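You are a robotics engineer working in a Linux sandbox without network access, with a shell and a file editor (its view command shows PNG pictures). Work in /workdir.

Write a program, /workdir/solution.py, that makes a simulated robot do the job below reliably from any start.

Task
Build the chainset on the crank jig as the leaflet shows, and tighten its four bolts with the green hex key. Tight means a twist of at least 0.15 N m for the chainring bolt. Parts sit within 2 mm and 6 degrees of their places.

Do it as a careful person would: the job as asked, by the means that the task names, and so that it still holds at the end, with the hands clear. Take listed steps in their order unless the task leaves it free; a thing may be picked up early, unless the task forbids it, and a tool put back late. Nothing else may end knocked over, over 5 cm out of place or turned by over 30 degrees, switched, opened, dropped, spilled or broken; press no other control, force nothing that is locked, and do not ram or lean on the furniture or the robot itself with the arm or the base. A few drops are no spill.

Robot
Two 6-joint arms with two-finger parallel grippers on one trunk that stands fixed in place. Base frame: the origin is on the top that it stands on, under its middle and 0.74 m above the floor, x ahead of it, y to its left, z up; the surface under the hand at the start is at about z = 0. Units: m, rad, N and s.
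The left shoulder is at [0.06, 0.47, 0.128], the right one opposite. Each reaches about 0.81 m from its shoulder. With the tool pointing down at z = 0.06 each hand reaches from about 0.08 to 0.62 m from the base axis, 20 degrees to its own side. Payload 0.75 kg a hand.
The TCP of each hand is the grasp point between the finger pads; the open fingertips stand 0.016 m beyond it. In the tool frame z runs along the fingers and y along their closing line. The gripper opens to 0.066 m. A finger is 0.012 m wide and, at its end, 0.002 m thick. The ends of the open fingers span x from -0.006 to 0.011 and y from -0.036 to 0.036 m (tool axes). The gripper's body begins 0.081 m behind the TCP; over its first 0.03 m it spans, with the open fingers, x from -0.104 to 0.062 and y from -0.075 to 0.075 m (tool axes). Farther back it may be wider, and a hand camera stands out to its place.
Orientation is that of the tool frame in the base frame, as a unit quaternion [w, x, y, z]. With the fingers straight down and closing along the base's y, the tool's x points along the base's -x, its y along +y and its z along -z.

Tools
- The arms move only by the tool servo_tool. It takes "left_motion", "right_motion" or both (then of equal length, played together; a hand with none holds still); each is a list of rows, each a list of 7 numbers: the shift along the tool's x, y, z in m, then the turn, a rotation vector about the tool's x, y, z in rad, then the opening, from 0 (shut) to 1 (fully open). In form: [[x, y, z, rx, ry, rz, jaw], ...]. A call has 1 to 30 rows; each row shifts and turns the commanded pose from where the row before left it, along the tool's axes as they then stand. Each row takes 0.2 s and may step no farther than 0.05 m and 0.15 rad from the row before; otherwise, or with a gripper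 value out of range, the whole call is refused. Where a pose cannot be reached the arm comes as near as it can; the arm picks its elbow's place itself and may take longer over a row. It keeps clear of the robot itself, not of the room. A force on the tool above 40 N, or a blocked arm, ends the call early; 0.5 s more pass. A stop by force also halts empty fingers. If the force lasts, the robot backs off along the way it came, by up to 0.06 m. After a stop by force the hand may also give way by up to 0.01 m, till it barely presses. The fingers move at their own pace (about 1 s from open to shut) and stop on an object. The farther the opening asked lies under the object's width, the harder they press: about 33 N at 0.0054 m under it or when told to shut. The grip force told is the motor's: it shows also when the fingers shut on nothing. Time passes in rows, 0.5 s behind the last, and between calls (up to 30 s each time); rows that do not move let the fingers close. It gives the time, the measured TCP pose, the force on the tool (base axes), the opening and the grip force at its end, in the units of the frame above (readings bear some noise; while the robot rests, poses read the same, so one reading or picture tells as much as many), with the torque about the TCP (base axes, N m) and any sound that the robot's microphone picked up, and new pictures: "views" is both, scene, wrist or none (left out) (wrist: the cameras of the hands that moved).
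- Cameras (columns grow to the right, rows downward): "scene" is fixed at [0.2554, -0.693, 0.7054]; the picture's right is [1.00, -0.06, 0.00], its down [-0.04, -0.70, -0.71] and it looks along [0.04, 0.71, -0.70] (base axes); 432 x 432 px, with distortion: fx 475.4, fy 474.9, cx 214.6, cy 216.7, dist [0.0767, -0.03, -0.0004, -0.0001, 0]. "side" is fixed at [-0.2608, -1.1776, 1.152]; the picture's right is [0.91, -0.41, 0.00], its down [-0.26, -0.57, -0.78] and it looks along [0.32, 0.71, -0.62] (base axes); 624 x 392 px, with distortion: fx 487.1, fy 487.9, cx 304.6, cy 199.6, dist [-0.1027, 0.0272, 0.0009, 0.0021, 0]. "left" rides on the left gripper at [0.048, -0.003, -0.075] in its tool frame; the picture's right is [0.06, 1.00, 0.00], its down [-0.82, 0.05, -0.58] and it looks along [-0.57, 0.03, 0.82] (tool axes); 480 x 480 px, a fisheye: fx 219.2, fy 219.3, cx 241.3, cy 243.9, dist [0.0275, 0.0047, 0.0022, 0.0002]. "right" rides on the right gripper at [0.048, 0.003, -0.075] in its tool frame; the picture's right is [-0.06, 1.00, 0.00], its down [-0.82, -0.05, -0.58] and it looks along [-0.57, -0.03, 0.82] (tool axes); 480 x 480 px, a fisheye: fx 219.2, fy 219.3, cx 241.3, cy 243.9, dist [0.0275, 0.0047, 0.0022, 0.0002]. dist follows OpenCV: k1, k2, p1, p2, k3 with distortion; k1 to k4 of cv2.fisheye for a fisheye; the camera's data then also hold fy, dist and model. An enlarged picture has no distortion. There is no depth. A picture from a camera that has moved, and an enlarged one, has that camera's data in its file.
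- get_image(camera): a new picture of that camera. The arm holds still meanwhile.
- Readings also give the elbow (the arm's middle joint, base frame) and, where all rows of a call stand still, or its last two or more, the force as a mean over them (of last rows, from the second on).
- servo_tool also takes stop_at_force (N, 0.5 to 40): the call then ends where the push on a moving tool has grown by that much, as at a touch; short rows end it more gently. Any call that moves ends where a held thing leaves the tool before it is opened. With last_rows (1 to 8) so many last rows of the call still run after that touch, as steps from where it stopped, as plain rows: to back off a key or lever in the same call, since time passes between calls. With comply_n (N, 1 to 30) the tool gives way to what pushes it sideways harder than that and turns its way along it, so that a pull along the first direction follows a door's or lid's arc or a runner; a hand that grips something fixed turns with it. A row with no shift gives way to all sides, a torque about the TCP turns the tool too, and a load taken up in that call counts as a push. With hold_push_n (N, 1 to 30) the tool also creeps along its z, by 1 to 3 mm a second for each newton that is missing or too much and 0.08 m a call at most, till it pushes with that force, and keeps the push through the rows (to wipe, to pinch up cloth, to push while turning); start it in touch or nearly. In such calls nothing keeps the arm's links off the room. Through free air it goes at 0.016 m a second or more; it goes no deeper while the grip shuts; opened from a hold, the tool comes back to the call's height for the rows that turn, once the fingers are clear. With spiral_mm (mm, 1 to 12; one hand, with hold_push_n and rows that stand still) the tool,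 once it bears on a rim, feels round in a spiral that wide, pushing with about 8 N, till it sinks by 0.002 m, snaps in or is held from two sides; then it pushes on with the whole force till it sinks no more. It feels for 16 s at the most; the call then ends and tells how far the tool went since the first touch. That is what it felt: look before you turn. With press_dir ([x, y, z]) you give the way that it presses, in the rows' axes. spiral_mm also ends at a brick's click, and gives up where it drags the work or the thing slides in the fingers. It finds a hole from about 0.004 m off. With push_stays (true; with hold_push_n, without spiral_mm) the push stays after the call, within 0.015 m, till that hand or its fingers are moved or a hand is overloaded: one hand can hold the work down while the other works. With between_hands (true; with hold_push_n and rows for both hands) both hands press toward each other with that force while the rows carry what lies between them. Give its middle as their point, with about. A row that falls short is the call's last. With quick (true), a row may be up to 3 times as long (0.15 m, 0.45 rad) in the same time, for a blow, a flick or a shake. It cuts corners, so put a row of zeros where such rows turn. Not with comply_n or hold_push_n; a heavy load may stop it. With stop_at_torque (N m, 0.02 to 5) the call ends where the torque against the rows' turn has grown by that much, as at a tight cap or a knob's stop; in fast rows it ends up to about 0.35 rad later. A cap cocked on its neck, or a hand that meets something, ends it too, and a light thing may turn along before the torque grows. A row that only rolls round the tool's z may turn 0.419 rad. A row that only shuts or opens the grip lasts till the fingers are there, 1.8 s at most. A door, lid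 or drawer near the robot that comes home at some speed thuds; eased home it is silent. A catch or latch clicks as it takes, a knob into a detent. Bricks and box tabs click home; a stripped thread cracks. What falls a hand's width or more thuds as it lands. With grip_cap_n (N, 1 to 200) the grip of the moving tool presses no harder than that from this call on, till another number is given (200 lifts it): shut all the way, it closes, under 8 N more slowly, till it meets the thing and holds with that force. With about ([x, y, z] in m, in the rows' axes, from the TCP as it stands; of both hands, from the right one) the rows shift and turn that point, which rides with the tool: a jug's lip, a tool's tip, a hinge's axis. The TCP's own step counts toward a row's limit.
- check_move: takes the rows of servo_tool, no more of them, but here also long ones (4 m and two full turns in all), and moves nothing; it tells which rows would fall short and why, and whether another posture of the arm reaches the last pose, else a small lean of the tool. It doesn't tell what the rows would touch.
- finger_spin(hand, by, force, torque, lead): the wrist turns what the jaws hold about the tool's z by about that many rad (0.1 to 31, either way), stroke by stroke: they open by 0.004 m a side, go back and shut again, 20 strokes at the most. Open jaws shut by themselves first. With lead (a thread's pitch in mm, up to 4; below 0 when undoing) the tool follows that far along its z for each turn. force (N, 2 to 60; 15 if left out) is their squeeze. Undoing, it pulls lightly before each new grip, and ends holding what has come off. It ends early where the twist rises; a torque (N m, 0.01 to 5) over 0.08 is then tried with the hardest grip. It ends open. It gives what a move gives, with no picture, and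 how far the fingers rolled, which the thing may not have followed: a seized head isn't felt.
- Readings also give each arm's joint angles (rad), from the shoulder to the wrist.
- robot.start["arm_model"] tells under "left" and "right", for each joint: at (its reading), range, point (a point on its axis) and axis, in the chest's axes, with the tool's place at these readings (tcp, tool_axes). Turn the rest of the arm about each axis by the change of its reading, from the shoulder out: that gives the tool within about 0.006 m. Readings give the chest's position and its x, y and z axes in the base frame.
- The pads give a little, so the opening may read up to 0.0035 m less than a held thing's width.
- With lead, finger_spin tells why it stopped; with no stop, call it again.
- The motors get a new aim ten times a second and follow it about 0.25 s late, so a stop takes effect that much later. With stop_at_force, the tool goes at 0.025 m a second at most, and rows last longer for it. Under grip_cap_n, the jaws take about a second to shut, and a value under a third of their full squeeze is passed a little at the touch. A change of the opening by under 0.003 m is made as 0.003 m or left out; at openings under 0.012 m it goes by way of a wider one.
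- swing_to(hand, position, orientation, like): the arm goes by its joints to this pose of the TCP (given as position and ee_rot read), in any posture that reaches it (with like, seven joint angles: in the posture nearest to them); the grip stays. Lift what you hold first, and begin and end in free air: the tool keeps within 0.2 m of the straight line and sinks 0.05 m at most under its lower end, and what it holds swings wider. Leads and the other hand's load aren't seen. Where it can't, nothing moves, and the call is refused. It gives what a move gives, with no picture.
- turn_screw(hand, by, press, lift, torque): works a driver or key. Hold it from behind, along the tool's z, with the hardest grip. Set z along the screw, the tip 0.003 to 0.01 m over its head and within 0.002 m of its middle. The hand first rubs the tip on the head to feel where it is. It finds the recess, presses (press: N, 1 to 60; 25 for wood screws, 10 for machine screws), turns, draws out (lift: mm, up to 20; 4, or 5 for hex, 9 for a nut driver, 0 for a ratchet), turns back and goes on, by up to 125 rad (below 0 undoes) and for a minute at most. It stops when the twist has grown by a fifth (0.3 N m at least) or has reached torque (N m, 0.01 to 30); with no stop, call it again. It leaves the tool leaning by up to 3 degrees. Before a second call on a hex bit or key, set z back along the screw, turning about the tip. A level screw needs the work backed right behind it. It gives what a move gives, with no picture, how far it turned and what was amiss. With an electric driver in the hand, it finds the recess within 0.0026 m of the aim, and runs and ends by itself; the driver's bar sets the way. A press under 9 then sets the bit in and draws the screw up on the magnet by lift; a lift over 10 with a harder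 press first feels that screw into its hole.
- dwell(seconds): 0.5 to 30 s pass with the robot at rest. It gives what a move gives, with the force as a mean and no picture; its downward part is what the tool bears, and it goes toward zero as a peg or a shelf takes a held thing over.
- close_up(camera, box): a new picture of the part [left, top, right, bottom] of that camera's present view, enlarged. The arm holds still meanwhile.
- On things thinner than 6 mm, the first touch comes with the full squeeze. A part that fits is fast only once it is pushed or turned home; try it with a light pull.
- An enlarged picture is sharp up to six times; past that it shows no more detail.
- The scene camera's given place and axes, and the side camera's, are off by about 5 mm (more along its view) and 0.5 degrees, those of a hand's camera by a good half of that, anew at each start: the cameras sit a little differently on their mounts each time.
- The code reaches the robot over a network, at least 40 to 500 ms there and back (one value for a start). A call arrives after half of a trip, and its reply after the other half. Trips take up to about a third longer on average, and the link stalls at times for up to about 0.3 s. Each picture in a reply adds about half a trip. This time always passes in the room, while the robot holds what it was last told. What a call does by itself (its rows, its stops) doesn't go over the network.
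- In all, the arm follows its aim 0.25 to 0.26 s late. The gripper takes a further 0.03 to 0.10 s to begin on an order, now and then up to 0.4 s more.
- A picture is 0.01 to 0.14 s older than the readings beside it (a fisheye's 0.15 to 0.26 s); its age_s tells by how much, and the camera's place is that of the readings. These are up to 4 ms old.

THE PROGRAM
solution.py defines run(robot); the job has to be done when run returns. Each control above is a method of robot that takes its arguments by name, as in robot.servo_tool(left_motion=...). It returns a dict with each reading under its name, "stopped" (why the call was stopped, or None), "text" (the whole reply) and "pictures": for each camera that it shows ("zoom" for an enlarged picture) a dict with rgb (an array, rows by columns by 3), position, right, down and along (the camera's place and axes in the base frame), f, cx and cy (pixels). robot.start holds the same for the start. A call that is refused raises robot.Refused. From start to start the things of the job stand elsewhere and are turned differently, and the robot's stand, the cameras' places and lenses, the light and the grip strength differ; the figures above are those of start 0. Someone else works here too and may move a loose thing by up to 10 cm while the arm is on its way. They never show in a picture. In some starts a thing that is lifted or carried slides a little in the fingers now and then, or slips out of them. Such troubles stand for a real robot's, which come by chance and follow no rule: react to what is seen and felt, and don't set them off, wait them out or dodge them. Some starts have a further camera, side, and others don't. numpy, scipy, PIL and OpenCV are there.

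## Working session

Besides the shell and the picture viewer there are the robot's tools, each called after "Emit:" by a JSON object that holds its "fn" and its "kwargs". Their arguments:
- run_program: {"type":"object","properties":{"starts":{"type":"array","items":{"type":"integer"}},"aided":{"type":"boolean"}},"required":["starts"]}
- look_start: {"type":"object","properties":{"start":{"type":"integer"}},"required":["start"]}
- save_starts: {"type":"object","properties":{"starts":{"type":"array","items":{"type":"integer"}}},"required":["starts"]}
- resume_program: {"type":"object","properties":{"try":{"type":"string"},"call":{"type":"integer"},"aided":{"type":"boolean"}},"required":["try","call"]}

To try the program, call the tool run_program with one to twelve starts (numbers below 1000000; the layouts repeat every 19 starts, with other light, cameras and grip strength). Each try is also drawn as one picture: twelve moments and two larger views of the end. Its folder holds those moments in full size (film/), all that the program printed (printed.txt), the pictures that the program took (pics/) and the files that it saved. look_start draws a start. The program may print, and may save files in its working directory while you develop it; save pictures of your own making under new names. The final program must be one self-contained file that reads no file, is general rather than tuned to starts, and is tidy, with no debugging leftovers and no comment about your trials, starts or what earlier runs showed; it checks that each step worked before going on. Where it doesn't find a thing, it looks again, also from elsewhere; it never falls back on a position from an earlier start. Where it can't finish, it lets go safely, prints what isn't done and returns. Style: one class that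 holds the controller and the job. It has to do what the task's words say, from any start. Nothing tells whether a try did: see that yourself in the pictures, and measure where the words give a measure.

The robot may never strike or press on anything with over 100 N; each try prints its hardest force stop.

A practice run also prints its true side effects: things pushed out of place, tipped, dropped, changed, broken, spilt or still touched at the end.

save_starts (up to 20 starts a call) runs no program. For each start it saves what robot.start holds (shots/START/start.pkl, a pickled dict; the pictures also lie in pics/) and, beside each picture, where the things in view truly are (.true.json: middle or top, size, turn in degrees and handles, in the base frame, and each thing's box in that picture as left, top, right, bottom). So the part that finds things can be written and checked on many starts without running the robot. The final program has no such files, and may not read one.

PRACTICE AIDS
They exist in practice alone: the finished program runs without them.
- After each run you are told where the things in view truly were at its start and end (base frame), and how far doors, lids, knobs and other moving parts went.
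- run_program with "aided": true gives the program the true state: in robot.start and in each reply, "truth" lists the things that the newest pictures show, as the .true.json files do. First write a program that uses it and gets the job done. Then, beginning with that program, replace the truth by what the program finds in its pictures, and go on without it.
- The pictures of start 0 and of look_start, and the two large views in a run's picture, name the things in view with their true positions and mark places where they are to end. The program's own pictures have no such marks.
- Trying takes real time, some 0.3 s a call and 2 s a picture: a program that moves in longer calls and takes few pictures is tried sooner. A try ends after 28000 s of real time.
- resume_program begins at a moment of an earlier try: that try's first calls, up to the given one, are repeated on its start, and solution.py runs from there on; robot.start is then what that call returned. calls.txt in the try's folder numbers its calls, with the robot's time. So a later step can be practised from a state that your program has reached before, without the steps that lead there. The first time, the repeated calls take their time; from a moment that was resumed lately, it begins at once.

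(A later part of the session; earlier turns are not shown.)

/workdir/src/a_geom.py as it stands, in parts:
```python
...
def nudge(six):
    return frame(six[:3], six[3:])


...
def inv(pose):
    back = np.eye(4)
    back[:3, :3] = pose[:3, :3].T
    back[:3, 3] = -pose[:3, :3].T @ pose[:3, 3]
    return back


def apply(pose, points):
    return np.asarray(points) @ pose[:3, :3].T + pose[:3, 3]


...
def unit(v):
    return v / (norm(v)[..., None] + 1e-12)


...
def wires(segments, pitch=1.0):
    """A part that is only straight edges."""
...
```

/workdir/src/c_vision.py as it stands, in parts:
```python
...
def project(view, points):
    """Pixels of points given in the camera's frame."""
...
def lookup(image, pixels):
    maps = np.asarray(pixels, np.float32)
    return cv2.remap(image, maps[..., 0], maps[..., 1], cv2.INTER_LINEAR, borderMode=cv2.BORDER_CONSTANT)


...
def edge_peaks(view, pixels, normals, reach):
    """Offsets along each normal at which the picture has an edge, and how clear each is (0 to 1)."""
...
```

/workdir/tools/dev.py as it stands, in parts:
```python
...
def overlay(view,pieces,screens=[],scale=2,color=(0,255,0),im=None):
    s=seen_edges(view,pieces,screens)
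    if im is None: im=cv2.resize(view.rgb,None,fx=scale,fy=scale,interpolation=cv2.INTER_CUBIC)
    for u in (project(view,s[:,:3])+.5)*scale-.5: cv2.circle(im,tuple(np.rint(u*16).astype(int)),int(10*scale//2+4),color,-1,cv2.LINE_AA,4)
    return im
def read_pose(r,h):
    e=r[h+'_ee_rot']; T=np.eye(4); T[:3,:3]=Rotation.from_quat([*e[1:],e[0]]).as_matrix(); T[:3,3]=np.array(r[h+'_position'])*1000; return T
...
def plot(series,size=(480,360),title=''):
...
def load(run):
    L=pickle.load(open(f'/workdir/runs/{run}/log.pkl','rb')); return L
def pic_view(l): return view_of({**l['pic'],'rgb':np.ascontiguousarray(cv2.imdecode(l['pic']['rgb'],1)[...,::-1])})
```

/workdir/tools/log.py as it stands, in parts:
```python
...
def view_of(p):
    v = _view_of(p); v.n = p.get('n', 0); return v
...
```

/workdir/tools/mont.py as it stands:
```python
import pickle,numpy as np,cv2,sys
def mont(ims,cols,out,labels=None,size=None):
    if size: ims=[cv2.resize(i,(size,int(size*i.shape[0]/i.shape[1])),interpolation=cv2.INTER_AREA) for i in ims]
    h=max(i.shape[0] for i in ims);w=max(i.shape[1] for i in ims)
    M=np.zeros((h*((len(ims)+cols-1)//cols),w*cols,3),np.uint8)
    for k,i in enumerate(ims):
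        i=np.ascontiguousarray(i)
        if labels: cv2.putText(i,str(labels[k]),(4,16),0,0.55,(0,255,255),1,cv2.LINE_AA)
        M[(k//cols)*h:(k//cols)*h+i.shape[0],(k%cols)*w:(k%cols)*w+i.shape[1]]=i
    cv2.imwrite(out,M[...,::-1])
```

Emit:
{"fn": "run_program", "kwargs": {"starts": [0,4]}}

```text
start 0: the program ran to its end; ended at 245 s after 318 calls; force stops 0; side effects: none; picture: runs/008_start0/film.png
truly, at the start (base frame, m): crank arm middle [0.458, 0.05, 0.037], turned -84.0 degrees; chain guard middle [0.402, 0.306, 0.028], turned -84.0 degrees; big chainring middle [0.457, -0.181, 0.026], turned -84.0 degrees; small chainring middle [0.241, 0.249, 0.026], turned -84.0 degrees; chainring spacer middle [0.318, -0.165, 0.023], turned -84.0 degrees; chainring spacer middle [0.322, -0.201, 0.023], turned -84.0 degrees; chainring spacer middle [0.325, -0.236, 0.023], turned -84.0 degrees; chainring spacer middle [0.329, -0.272, 0.023], turned -84.0 degrees; chainring bolt middle [0.212, -0.196, 0.006], turned -174.0 degrees; chainring bolt middle [0.4, -0.004, 0.018], turned 112.0 degrees; chainring bolt middle [0.285, -0.167, 0.018], turned 81.0 degrees; chainring bolt middle [0.413, -0.339, 0.006], turned -126.0 degrees; chainset board middle [0.359, 0.036, 0.024], turned -84.0 degrees; crank jig middle [0.289, -0.012, 0.032], turned -84.0 degrees; hex key middle [0.385, -0.309, 0.064], turned 6.0 degrees; chainset leaflet middle [0.642, 0.051, 0.133], turned -83.0 degrees
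truly, at the end (base frame, m): crank arm middle [0.458, 0.05, 0.037], turned -84.0 degrees; chain guard middle [0.402, 0.306, 0.028], turned -84.0 degrees; big chainring middle [0.457, -0.181, 0.026], turned -84.0 degrees; small chainring middle [0.241, 0.249, 0.026], turned -84.0 degrees; chainring spacer middle [0.318, -0.165, 0.023], turned -84.0 degrees; chainring spacer middle [0.322, -0.201, 0.023], turned -84.0 degrees; chainring spacer middle [0.325, -0.236, 0.023], turned -84.0 degrees; chainring spacer middle [0.329, -0.272, 0.023], turned -84.0 degrees; chainring bolt middle [0.212, -0.196, 0.006], turned -174.0 degrees; chainring bolt middle [0.4, -0.004, 0.018], turned 112.0 degrees; chainring bolt middle [0.285, -0.167, 0.018], turned 81.0 degrees; chainring bolt middle [0.413, -0.339, 0.006], turned -126.0 degrees; crank jig middle [0.289, -0.012, 0.032], turned -84.0 degrees; chainset board middle [0.359, 0.036, 0.024], turned -84.0 degrees; hex key middle [0.385, -0.309, 0.064], turned 6.0 degrees; chainset leaflet middle [0.642, 0.051, 0.133], turned -83.0 degrees
real 143.45362544059753

start 4: the program ran to its end; ended at 182 s after 110 calls; force stops 0; side effects: none; picture: runs/008_start4/film.png
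truly, at the start (base frame, m): crank arm middle [0.454, -0.022, 0.037], turned -95.0 degrees; chain guard middle [0.445, 0.241, 0.028], turned -95.0 degrees; big chainring middle [0.411, -0.248, 0.026], turned -95.0 degrees; small chainring middle [0.276, 0.214, 0.026], turned -95.0 degrees; chainring spacer middle [0.276, -0.207, 0.023], turned -95.0 degrees; chainring spacer middle [0.274, -0.243, 0.023], turned -95.0 degrees; chainring spacer middle [0.271, -0.279, 0.023], turned -95.0 degrees; chainring spacer middle [0.268, -0.315, 0.023], turned -95.0 degrees; chainring bolt middle [0.183, -0.237, 0.018], turned 174.0 degrees; chainring bolt middle [0.276, -0.401, 0.007], turned -52.0 degrees; chainring bolt middle [0.234, -0.325, 0.018], turned 87.0 degrees; chainring bolt middle [0.323, -0.402, 0.007], turned 63.0 degrees; hex key middle [0.316, -0.361, 0.064], turned -5.0 degrees; crank jig middle [0.276, -0.052, 0.032], turned -95.0 degrees; chainset board middle [0.354, -0.018, 0.024], turned -95.0 degrees; chainset leaflet middle [0.636, -0.034, 0.133], turned -93.0 degrees
truly, at the end (base frame, m): crank arm middle [0.454, -0.022, 0.037], turned -95.0 degrees; chain guard middle [0.445, 0.241, 0.028], turned -95.0 degrees; big chainring middle [0.411, -0.248, 0.026], turned -95.0 degrees; small chainring middle [0.276, 0.214, 0.026], turned -95.0 degrees; chainring spacer middle [0.276, -0.207, 0.023], turned -95.0 degrees; chainring spacer middle [0.274, -0.243, 0.023], turned -95.0 degrees; chainring spacer middle [0.271, -0.279, 0.023], turned -95.0 degrees; chainring spacer middle [0.268, -0.315, 0.023], turned -95.0 degrees; chainring bolt middle [0.183, -0.237, 0.018], turned 174.0 degrees; chainring bolt middle [0.276, -0.401, 0.007], turned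 -52.0 degrees; chainring bolt middle [0.234, -0.325, 0.018], turned 87.0 degrees; chainring bolt middle [0.323, -0.402, 0.007], turned 63.0 degrees; crank jig middle [0.276, -0.052, 0.032], turned -95.0 degrees; hex key middle [0.316, -0.361, 0.064], turned -5.0 degrees; chainset board middle [0.354, -0.018, 0.024], turned -95.0 degrees; chainset leaflet middle [0.636, -0.034, 0.133], turned -93.0 degrees
real 102.44450235366821
```

```bash
cd /workdir && cat > tools/t7.py <<'EOF'
exec(open('/workdir/tools/dev.py').read())
L=[l for l in load('008_start0') if 'id' in l]; ims=[]
for tag in ('tang','j5','j4','j2','j3','j1'):
    M=[l['id'] for l in L if l['id'][0]==tag]; c=np.array([m[1][-1] for m in M]); q=np.array([m[2] for m in M]); n=np.arange(len(c))
    j=0 if tag=='tang' else int(tag[1])
    ims.append(plot([(n,(q[:,k]-q[0,k])*1e3) for k in range(6)]+[(n,(c[:,j]-c[0,j])*1e3)],size=(600,420),title=tag+' b r g or pu cy'))
mont(ims,3,'/workdir/pics/m.png')
np.set_printoptions(precision=1)
for l in [l for l in load('008_start4') if 'id' in l and l['id'][0]!='back'][:30]:
    print(l['id'][0],(l['id'][1][-1]-l['id'][2])*1e3,l.get('s',''))
EOF
python3 tools/t7.py
```

```text
one [-4.1 21.  -3.1 -0.1  1.8 -5.7] [-1  1  1  1 -1 -1]
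one [-4.6 20.   2.1  5.2 -3.1 -7.6] [-1  1  1  1 -1 -1]
geo [-3.9 17.6 -0.3  4.6  4.7 -3.9] [-1  1  1  1 -1 -1]
wait [-3.7 17.8 -0.1  4.7  4.7 -3.9] 
lin [-4.9 18.   3.1  4.4  0.1 -0.8] [-1  1  1  1 -1 -1]
one [ -1.6  26.2 -20.3  -4.2   6.2   6.4] [-1  1 -1 -1  1  1]
one [ -5.6  23.  -16.   -0.4   4.6   2.7] [-1  1 -1 -1  1  1]
geo [ -1.5  19.1 -12.5  -2.5   4.3   4.1] [-1  1 -1 -1  1  1]
wait [ -1.8  17.3 -12.6  -0.5   2.5   1.3] 
lin [ -4.4  21.  -15.5  -3.1   7.7   1.2] [-1  1 -1 -1  1  1]
one [ -0.5 -18.5 -12.7   4.8   3.3  -5.7] [ 1 -1 -1  1 -1 -1]
one [ -0.  -20.7 -12.2   3.   -1.9  -4. ] [ 1 -1 -1  1 -1 -1]
geo [ -0.5 -19.4 -10.9   5.   -0.2  -1.5] [ 1 -1 -1  1 -1 -1]
wait [ -0.5 -19.6 -11.    5.1  -0.3  -1.6] 
lin [  1.  -24.9  -7.3   3.   -3.5  -0.8] [ 1 -1 -1  1 -1 -1]
one [  4.9 -21.4   3.5  -3.9  -0.7   4.3] [ 1 -1  1 -1 -1  1]
one [  4.4 -23.2   7.5  -3.2  -7.2   4.2] [ 1 -1  1 -1 -1  1]
geo [  0.9 -20.5   3.5  -0.8  -3.9   0.9] [ 1 -1  1 -1 -1  1]
wait [  1.  -20.7   3.6  -0.8  -4.    0.9] 
lin [  5.  -19.5   1.   -2.7   1.7   6.2] [ 1 -1  1 -1 -1  1]
one [-0.4 14.6 -8.5  7.  -4.2  2.3] [ 1  1 -1  1 -1  1]
one [-2.   8.  -0.4 10.4 -7.6  2.4] [ 1  1 -1  1 -1  1]
geo [-0.7 14.8 -7.  10.4 -2.4  4.2] [ 1  1 -1  1 -1  1]
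wait [-0.5 14.8 -6.8 10.3 -1.9  4.3] 
lin [ 0.1 15.5 -5.7  9.9 -5.2  5.9] [ 1  1 -1  1 -1  1]
one [ 0.3 14.2 -8.5 -4.5 -1.6  9.1] [-1  1 -1 -1 -1  1]
one [  2.5  17.7 -11.4  -2.9  -2.6   9.3] [-1  1 -1 -1 -1  1]
geo [-0.8 16.6 -8.7  4.6  1.7  2.4] [-1  1 -1 -1 -1  1]
wait [-0.9 16.1 -7.9  4.4  1.1  1.2] 
lin [ 0.  15.6 -7.3 -3.4 -5.5  4.6] [-1  1 -1 -1 -1  1]
```

View /workdir/pics/m.png

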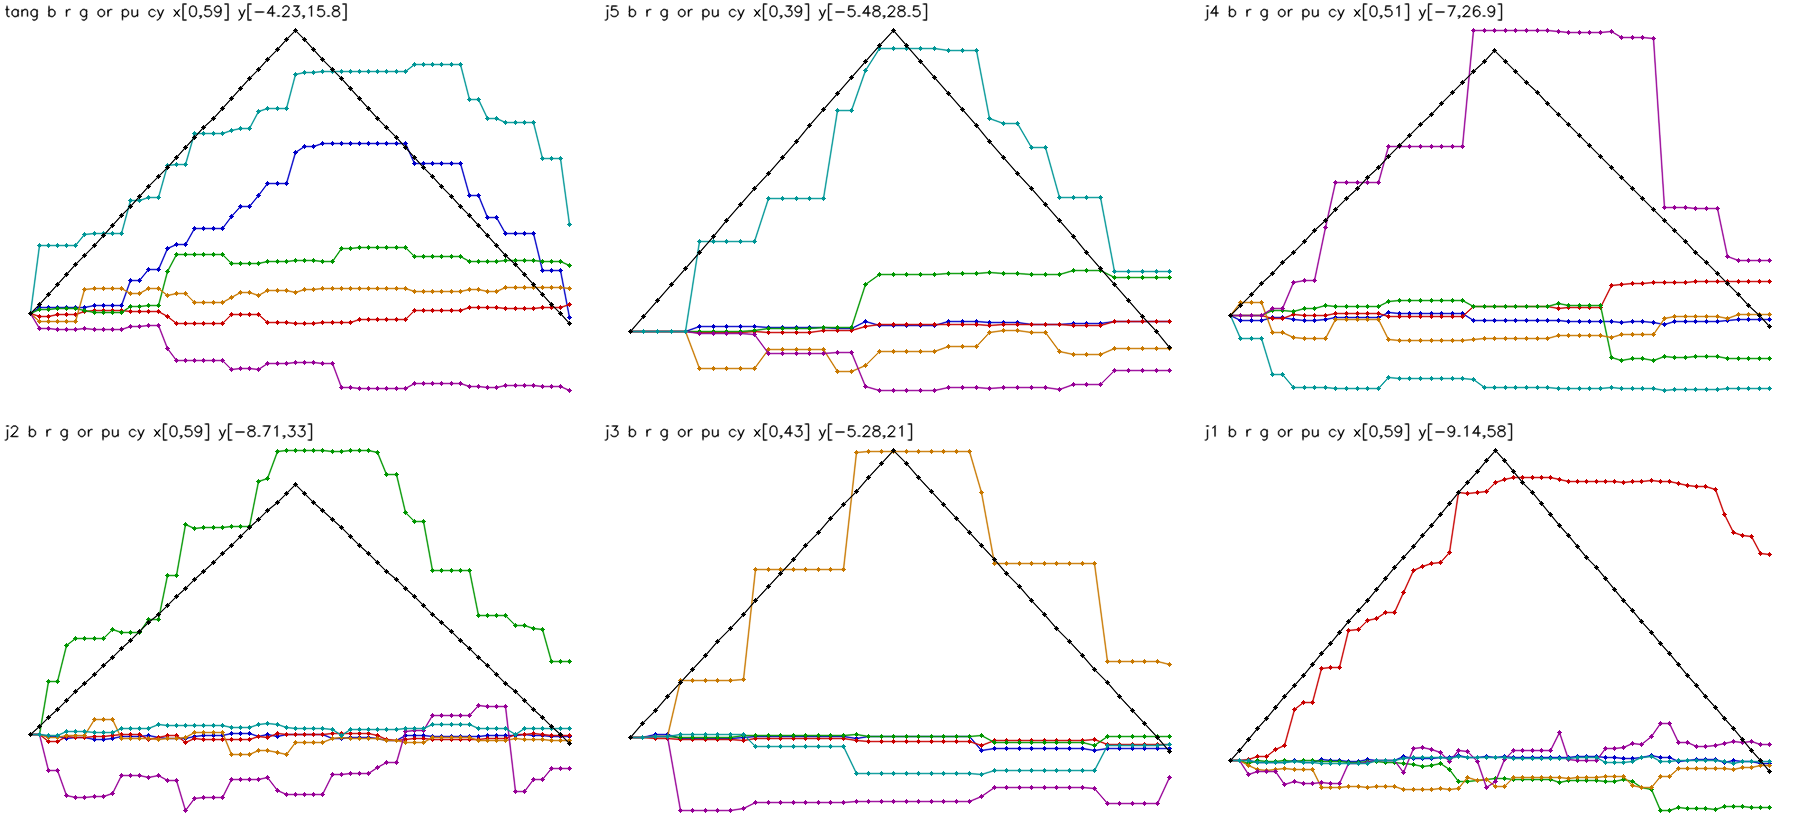

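```bash
cd /workdir
cat > tools/t8.py <<'EOF'
exec(open('/workdir/tools/dev.py').read())
def fw(o):
    seg=[((1.6,0,16),(11,0,16)),((11,0,16),(22.7,5.3,-38.7)),((1.6,0,16),(-23,9,-56)),((11,2,16),(22.7,19.5,-38.7))]
    return wires([[(x,s*(y+o/2),z) for x,y,z in g] for g in seg for s in(1,-1)])
ims=[]
for run in('007_start0','007_start10'):
    L=load(run); S=L[-1]
    F=[l for l in L if 'fingers' in l]
    for l in (F[0],F[3],F[5]):
        side,o=l['fingers']; k=0 if side=='left' else 1
        eye=S['mount'][side]@nudge(S['errors'][18+18*k:24+18*k]); print(run,side,o,np.sqrt(np.diag(S['cov']))[18+18*k:24+18*k]*np.repeat([1,57],3))
        ims.append(overlay(pic_view(l),[Record(name='f',shape=fw(o),pose=inv(eye))],scale=1.3))
mont(ims,3,'/workdir/pics/m.png')
EOF
python3 tools/t8.py
```

```text
007_start0 left 20.5 [0.38 0.49 1.09 0.09 0.2  0.28]
007_start0 left 39.4 [0.38 0.49 1.09 0.09 0.2  0.28]
007_start0 right 39.4 [0.43 0.59 1.5  0.08 0.21 0.28]
007_start10 left 19.5 [0.38 0.5  1.11 0.08 0.21 0.28]
007_start10 left 39.9 [0.38 0.5  1.11 0.08 0.21 0.28]
007_start10 right 39.6 [0.48 0.68 1.51 0.09 0.21 0.28]
```

View /workdir/pics/m.png

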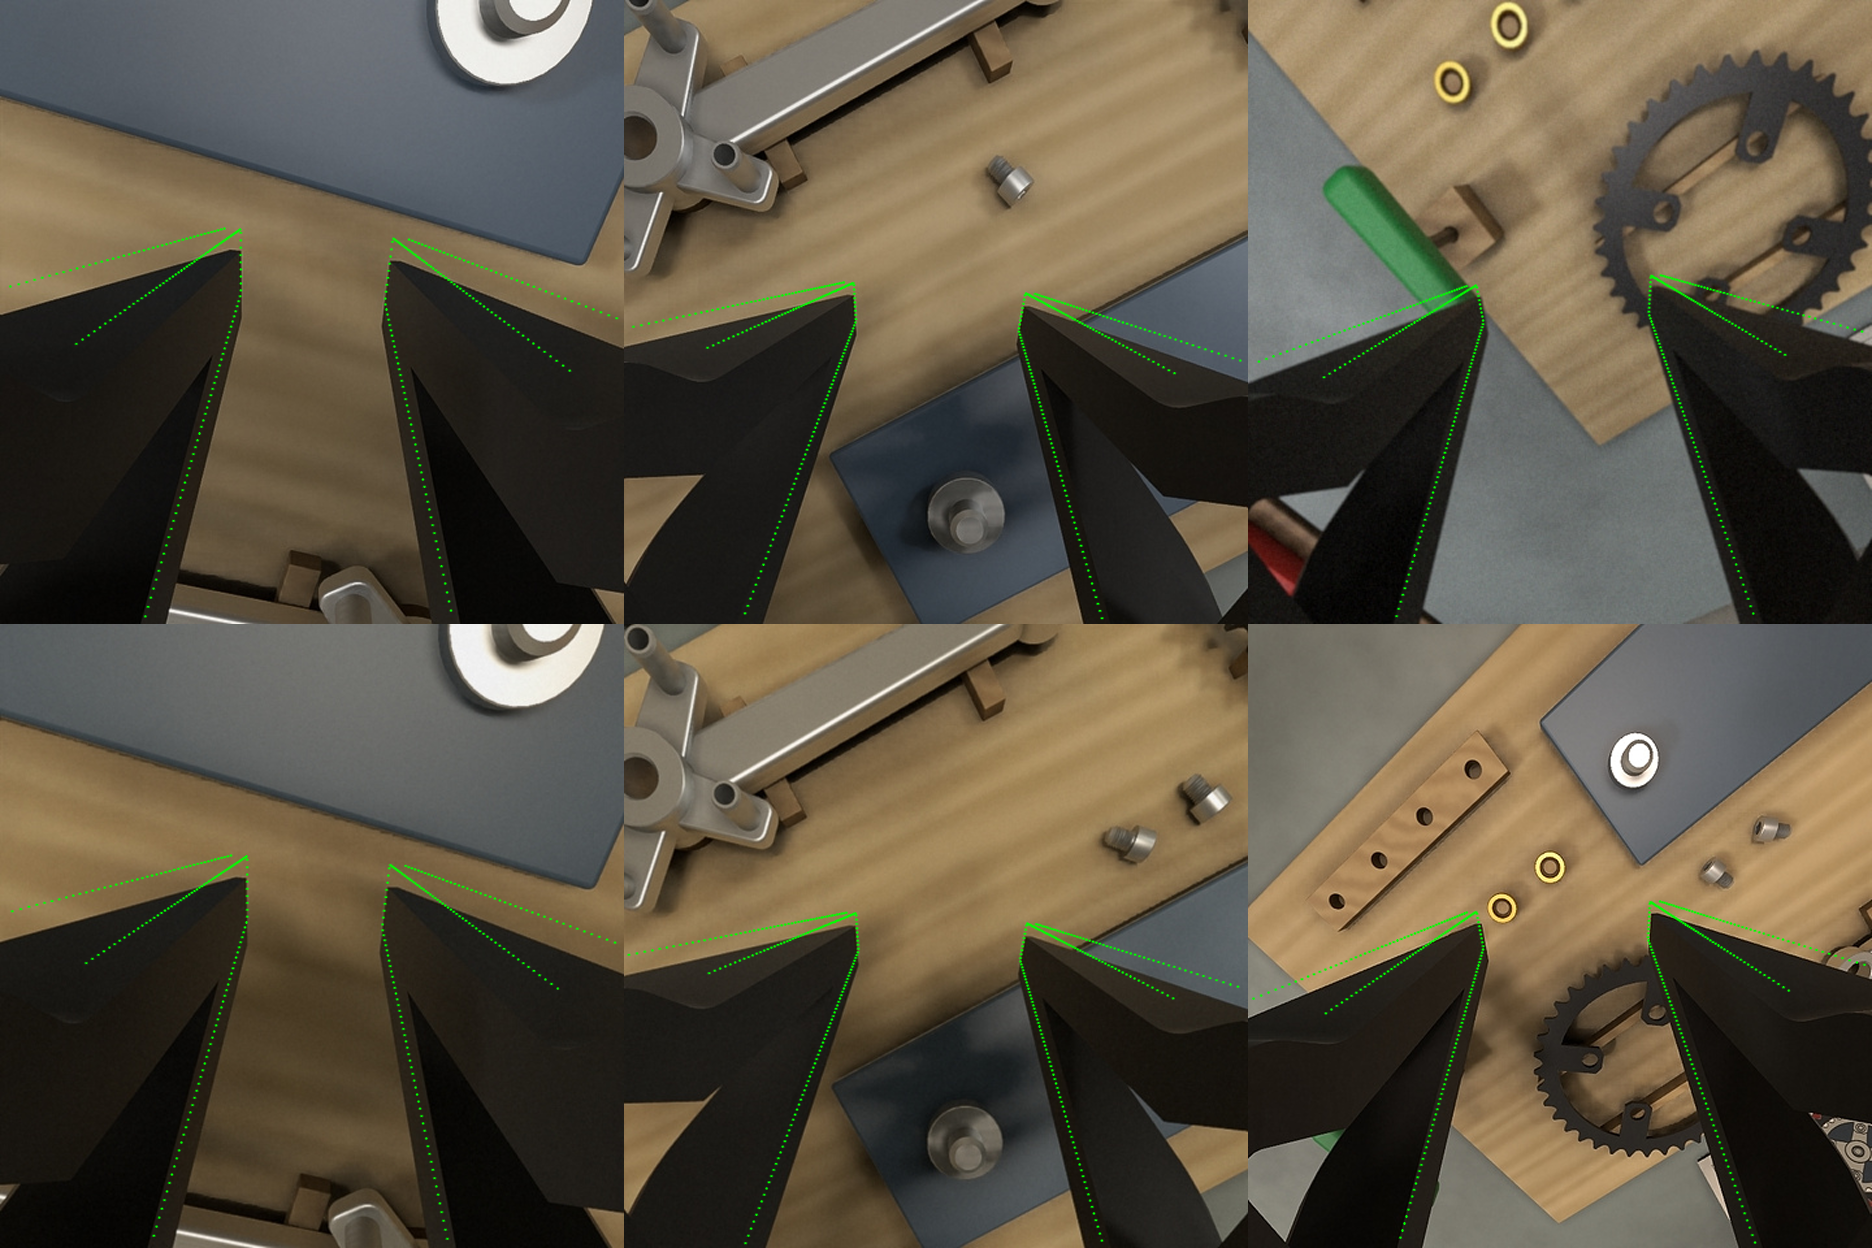

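```bash
cd /workdir && cat > tools/t9.py <<'EOF'
exec(open('/workdir/tools/dev.py').read())
from scipy.optimize import least_squares
def segs(p,o):
    xa,xb,zt,y0,fx,fy,t,nx,ny=p
    seg=[((xa+1,y0,zt),(xb-1,y0,zt)),((xa,y0,zt),(xa-fx*34,y0+fy*34,zt-34)),((xb,y0+t,zt),(xb+nx*34,y0+t+ny*34,zt-34)),((xb,y0+.4,zt),(xb,y0+1.2,zt))]
    return [np.array([(x,s*(y+o/2),z) for x,y,z in g]) for g in seg for s in(1,-1)]
V=[];E=[]
for s in (0,1,4,9,10,11):
    L=load(f'007_start{s}'); S=[l for l in L if l['kind']=='state']
    if not S: continue
    S=S[0]
    for k,side in enumerate(('left','right')):
        sl=slice(18+18*k,24+18*k); E.append((S['mount'][side]@nudge(S['errors'][sl]),np.linalg.cholesky(S['cov'][sl,sl])))
        V+=[(len(E)-1,l['fingers'][1],pic_view(l)) for l in L if 'fingers' in l and l['fingers'][0]==side]
p=np.r_[-1.5,7.5,16,0,.34,.115,1.6,.2,.32,np.zeros(6*len(E)+len(V))]; p0=p.copy()
def cam(p,e): return inv(E[e][0]@nudge(E[e][1]@p[9+6*e:15+6*e]))
for reach in (14,8,4,3):
    D=[]
    for i,(e,o,v) in enumerate(V):
        for k,g in enumerate(segs(p[:9],o+p[9+6*len(E)+i]*.1)):
            u=project(v,apply(cam(p,e),g)); t=unit(u[1]-u[0]); n=np.array([t[1],-t[0]]); px=u[0]+(u[1]-u[0])*np.linspace(.05,.95,[6,14,14,2][k//2])[:,None]
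            px=px[((px>8)&(px<470)).all(1)]
            if not len(px): continue
            off,cl=edge_peaks(v,px,np.tile(n,(len(px),1)),reach); b=cl.argmax(1); r=np.arange(len(px)); ok=cl[r,b]>.6
            D.append((i,k,(px+off[r,b][:,None]*n)[ok]))
    def res(p):
        R=[];cache={}
        for i,k,px in D:
            e,o,v=V[i]
            if i not in cache: cache[i]=project(v,apply(cam(p,e),np.array(segs(p[:9],o+p[9+6*len(E)+i]*.1))))
            u=cache[i][k]; t=unit(u[1]-u[0]); R.append((px-u[0])@[t[1],-t[0]])
        return np.r_[np.concatenate(R)/.7,p[9:],(p[:9]-p0[:9])/[3,3,.5,1,.1,.1,1,.1,.1]]
    s=least_squares(res,p,loss='soft_l1',f_scale=2,max_nfev=8); p=s.x; print(np.round(p[:9],3).tolist(),np.median(abs(s.fun))*.7)
for e in range(len(E)): print(E[e][1]@p[9+6*e:15+6*e]*np.repeat([1,57],3))
EOF
python3 tools/t9.py
```

```text
[-1.897, 8.081, 15.766, -0.052, 0.382, 0.109, 1.052, -0.942, 3.697] 0.5164430681886749
[-1.715, 8.286, 15.344, -0.104, 0.358, 0.1, 0.539, 0.057, 0.88] 0.21741679749371415
[-1.747, 8.276, 15.415, -0.089, 0.349, 0.097, 1.177, 0.171, 0.52] 0.18058574162933433
[-1.784, 8.148, 15.634, -0.083, 0.344, 0.096, 1.572, 0.189, 0.464] 0.12244300653489651
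[-0.38 -0.24  0.73  0.05  0.22 -0.11]
[-0.28  0.38 -0.59  0.03 -0.15  0.22]
[-0.43 -0.25  0.51 -0.01  0.28 -0.24]
[-0.79  0.04 -0.66 -0.05  0.02 -0.06]
[-0.39 -0.05 -0.4  -0.08  0.23 -0.01]
[-0.83  0.51 -1.38 -0.02 -0.06  0.23]
[-0.32 -0.48  1.18 -0.02  0.21 -0.17]
[-0.4  -0.1   1.3   0.03  0.09 -0.27]
[-0.31 -0.37  0.88  0.04  0.18  0.01]
[-0.44  0.07 -0.66 -0.02 -0.07  0.11]
[-0.39 -0.01  0.26  0.01  0.16 -0.07]
[ 0.03  0.09 -0.36 -0.02 -0.24  0.31]
```

```bash
cd /workdir && sed -i 's/p=np.r_\[-1.5,7.5,16,0,.34,.115,1.6,.2,.32/p=np.r_[-1.5,8.4,15.8,-.08,.344,.096,1.7,.2,.44/; s/for reach in (14,8,4,3)/for reach in (8,4,3,3)/; s/max_nfev=8/max_nfev=25/' tools/t9.py && time python3 tools/t9.py
```

```text
[-1.768, 8.176, 15.556, -0.083, 0.343, 0.096, 1.563, 0.188, 0.465] 0.12939113683415612
[-1.753, 8.171, 15.545, -0.087, 0.345, 0.096, 1.583, 0.189, 0.465] 0.11222203822611741
[-1.753, 8.169, 15.544, -0.087, 0.345, 0.096, 1.587, 0.189, 0.465] 0.1111871999509195
[-1.753, 8.17, 15.544, -0.088, 0.345, 0.096, 1.587, 0.189, 0.465] 0.11178068398039828
[-0.39 -0.23  0.68  0.04  0.23 -0.12]
[-0.24  0.39 -0.66  0.02 -0.18  0.24]
[-0.42 -0.23  0.45 -0.01  0.28 -0.25]
[-0.77  0.04 -0.73 -0.07  0.01 -0.05]
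[-0.35 -0.01 -0.45 -0.07  0.21 -0.  ]
[-0.82  0.55 -1.43 -0.01 -0.06  0.23]
[-0.34 -0.47  1.13 -0.02  0.22 -0.18]
[-0.43 -0.09  1.26  0.03  0.11 -0.28]
[-0.29 -0.34  0.81  0.04  0.17  0.  ]
[-0.44  0.09 -0.73 -0.02 -0.07  0.11]
[-0.39  0.02  0.21  0.02  0.16 -0.07]
[ 0.03  0.12 -0.41 -0.01 -0.23  0.32]
real	0m19.662s
user	0m22.426s
sys	0m0.368s
```

```bash
cd /workdir
cat > /tmp/a.py <<'EOF'
exec(open('/workdir/tools/dev.py').read())
ims=[]
for s,h,pl in((14,'right',0),(2,'right',0),(18,'right',0),(11,'right',1)):
    st=pickle.load(open(f'/workdir/shots/{s}/start.pkl','rb')); v=view_of(st['pictures']['scene']); T=read_pose(st,h)
    x,z=np.meshgrid(np.arange(-150,100,.6),np.arange(-230,30,.6)); P=np.dstack([x,0*x,z] if pl==0 else [0*x,x,z])
    im=lookup(v.rgb,project(v,apply(inv(v.read)@T,P))); im=np.clip(255*(im/255.)**.6,0,255).astype(np.uint8)
    for a in range(-150,100,25):
        for b in range(-225,30,25): cv2.drawMarker(im,(int((a+150)/.6),int((b+230)/.6)),(255,0,0) if a==0 or b==0 else (0,255,0),0,4)
    ims.append(im)
mont(ims,4,'/workdir/pics/m.png')
EOF
python3 /tmp/a.py
```

```text
(no output)
```

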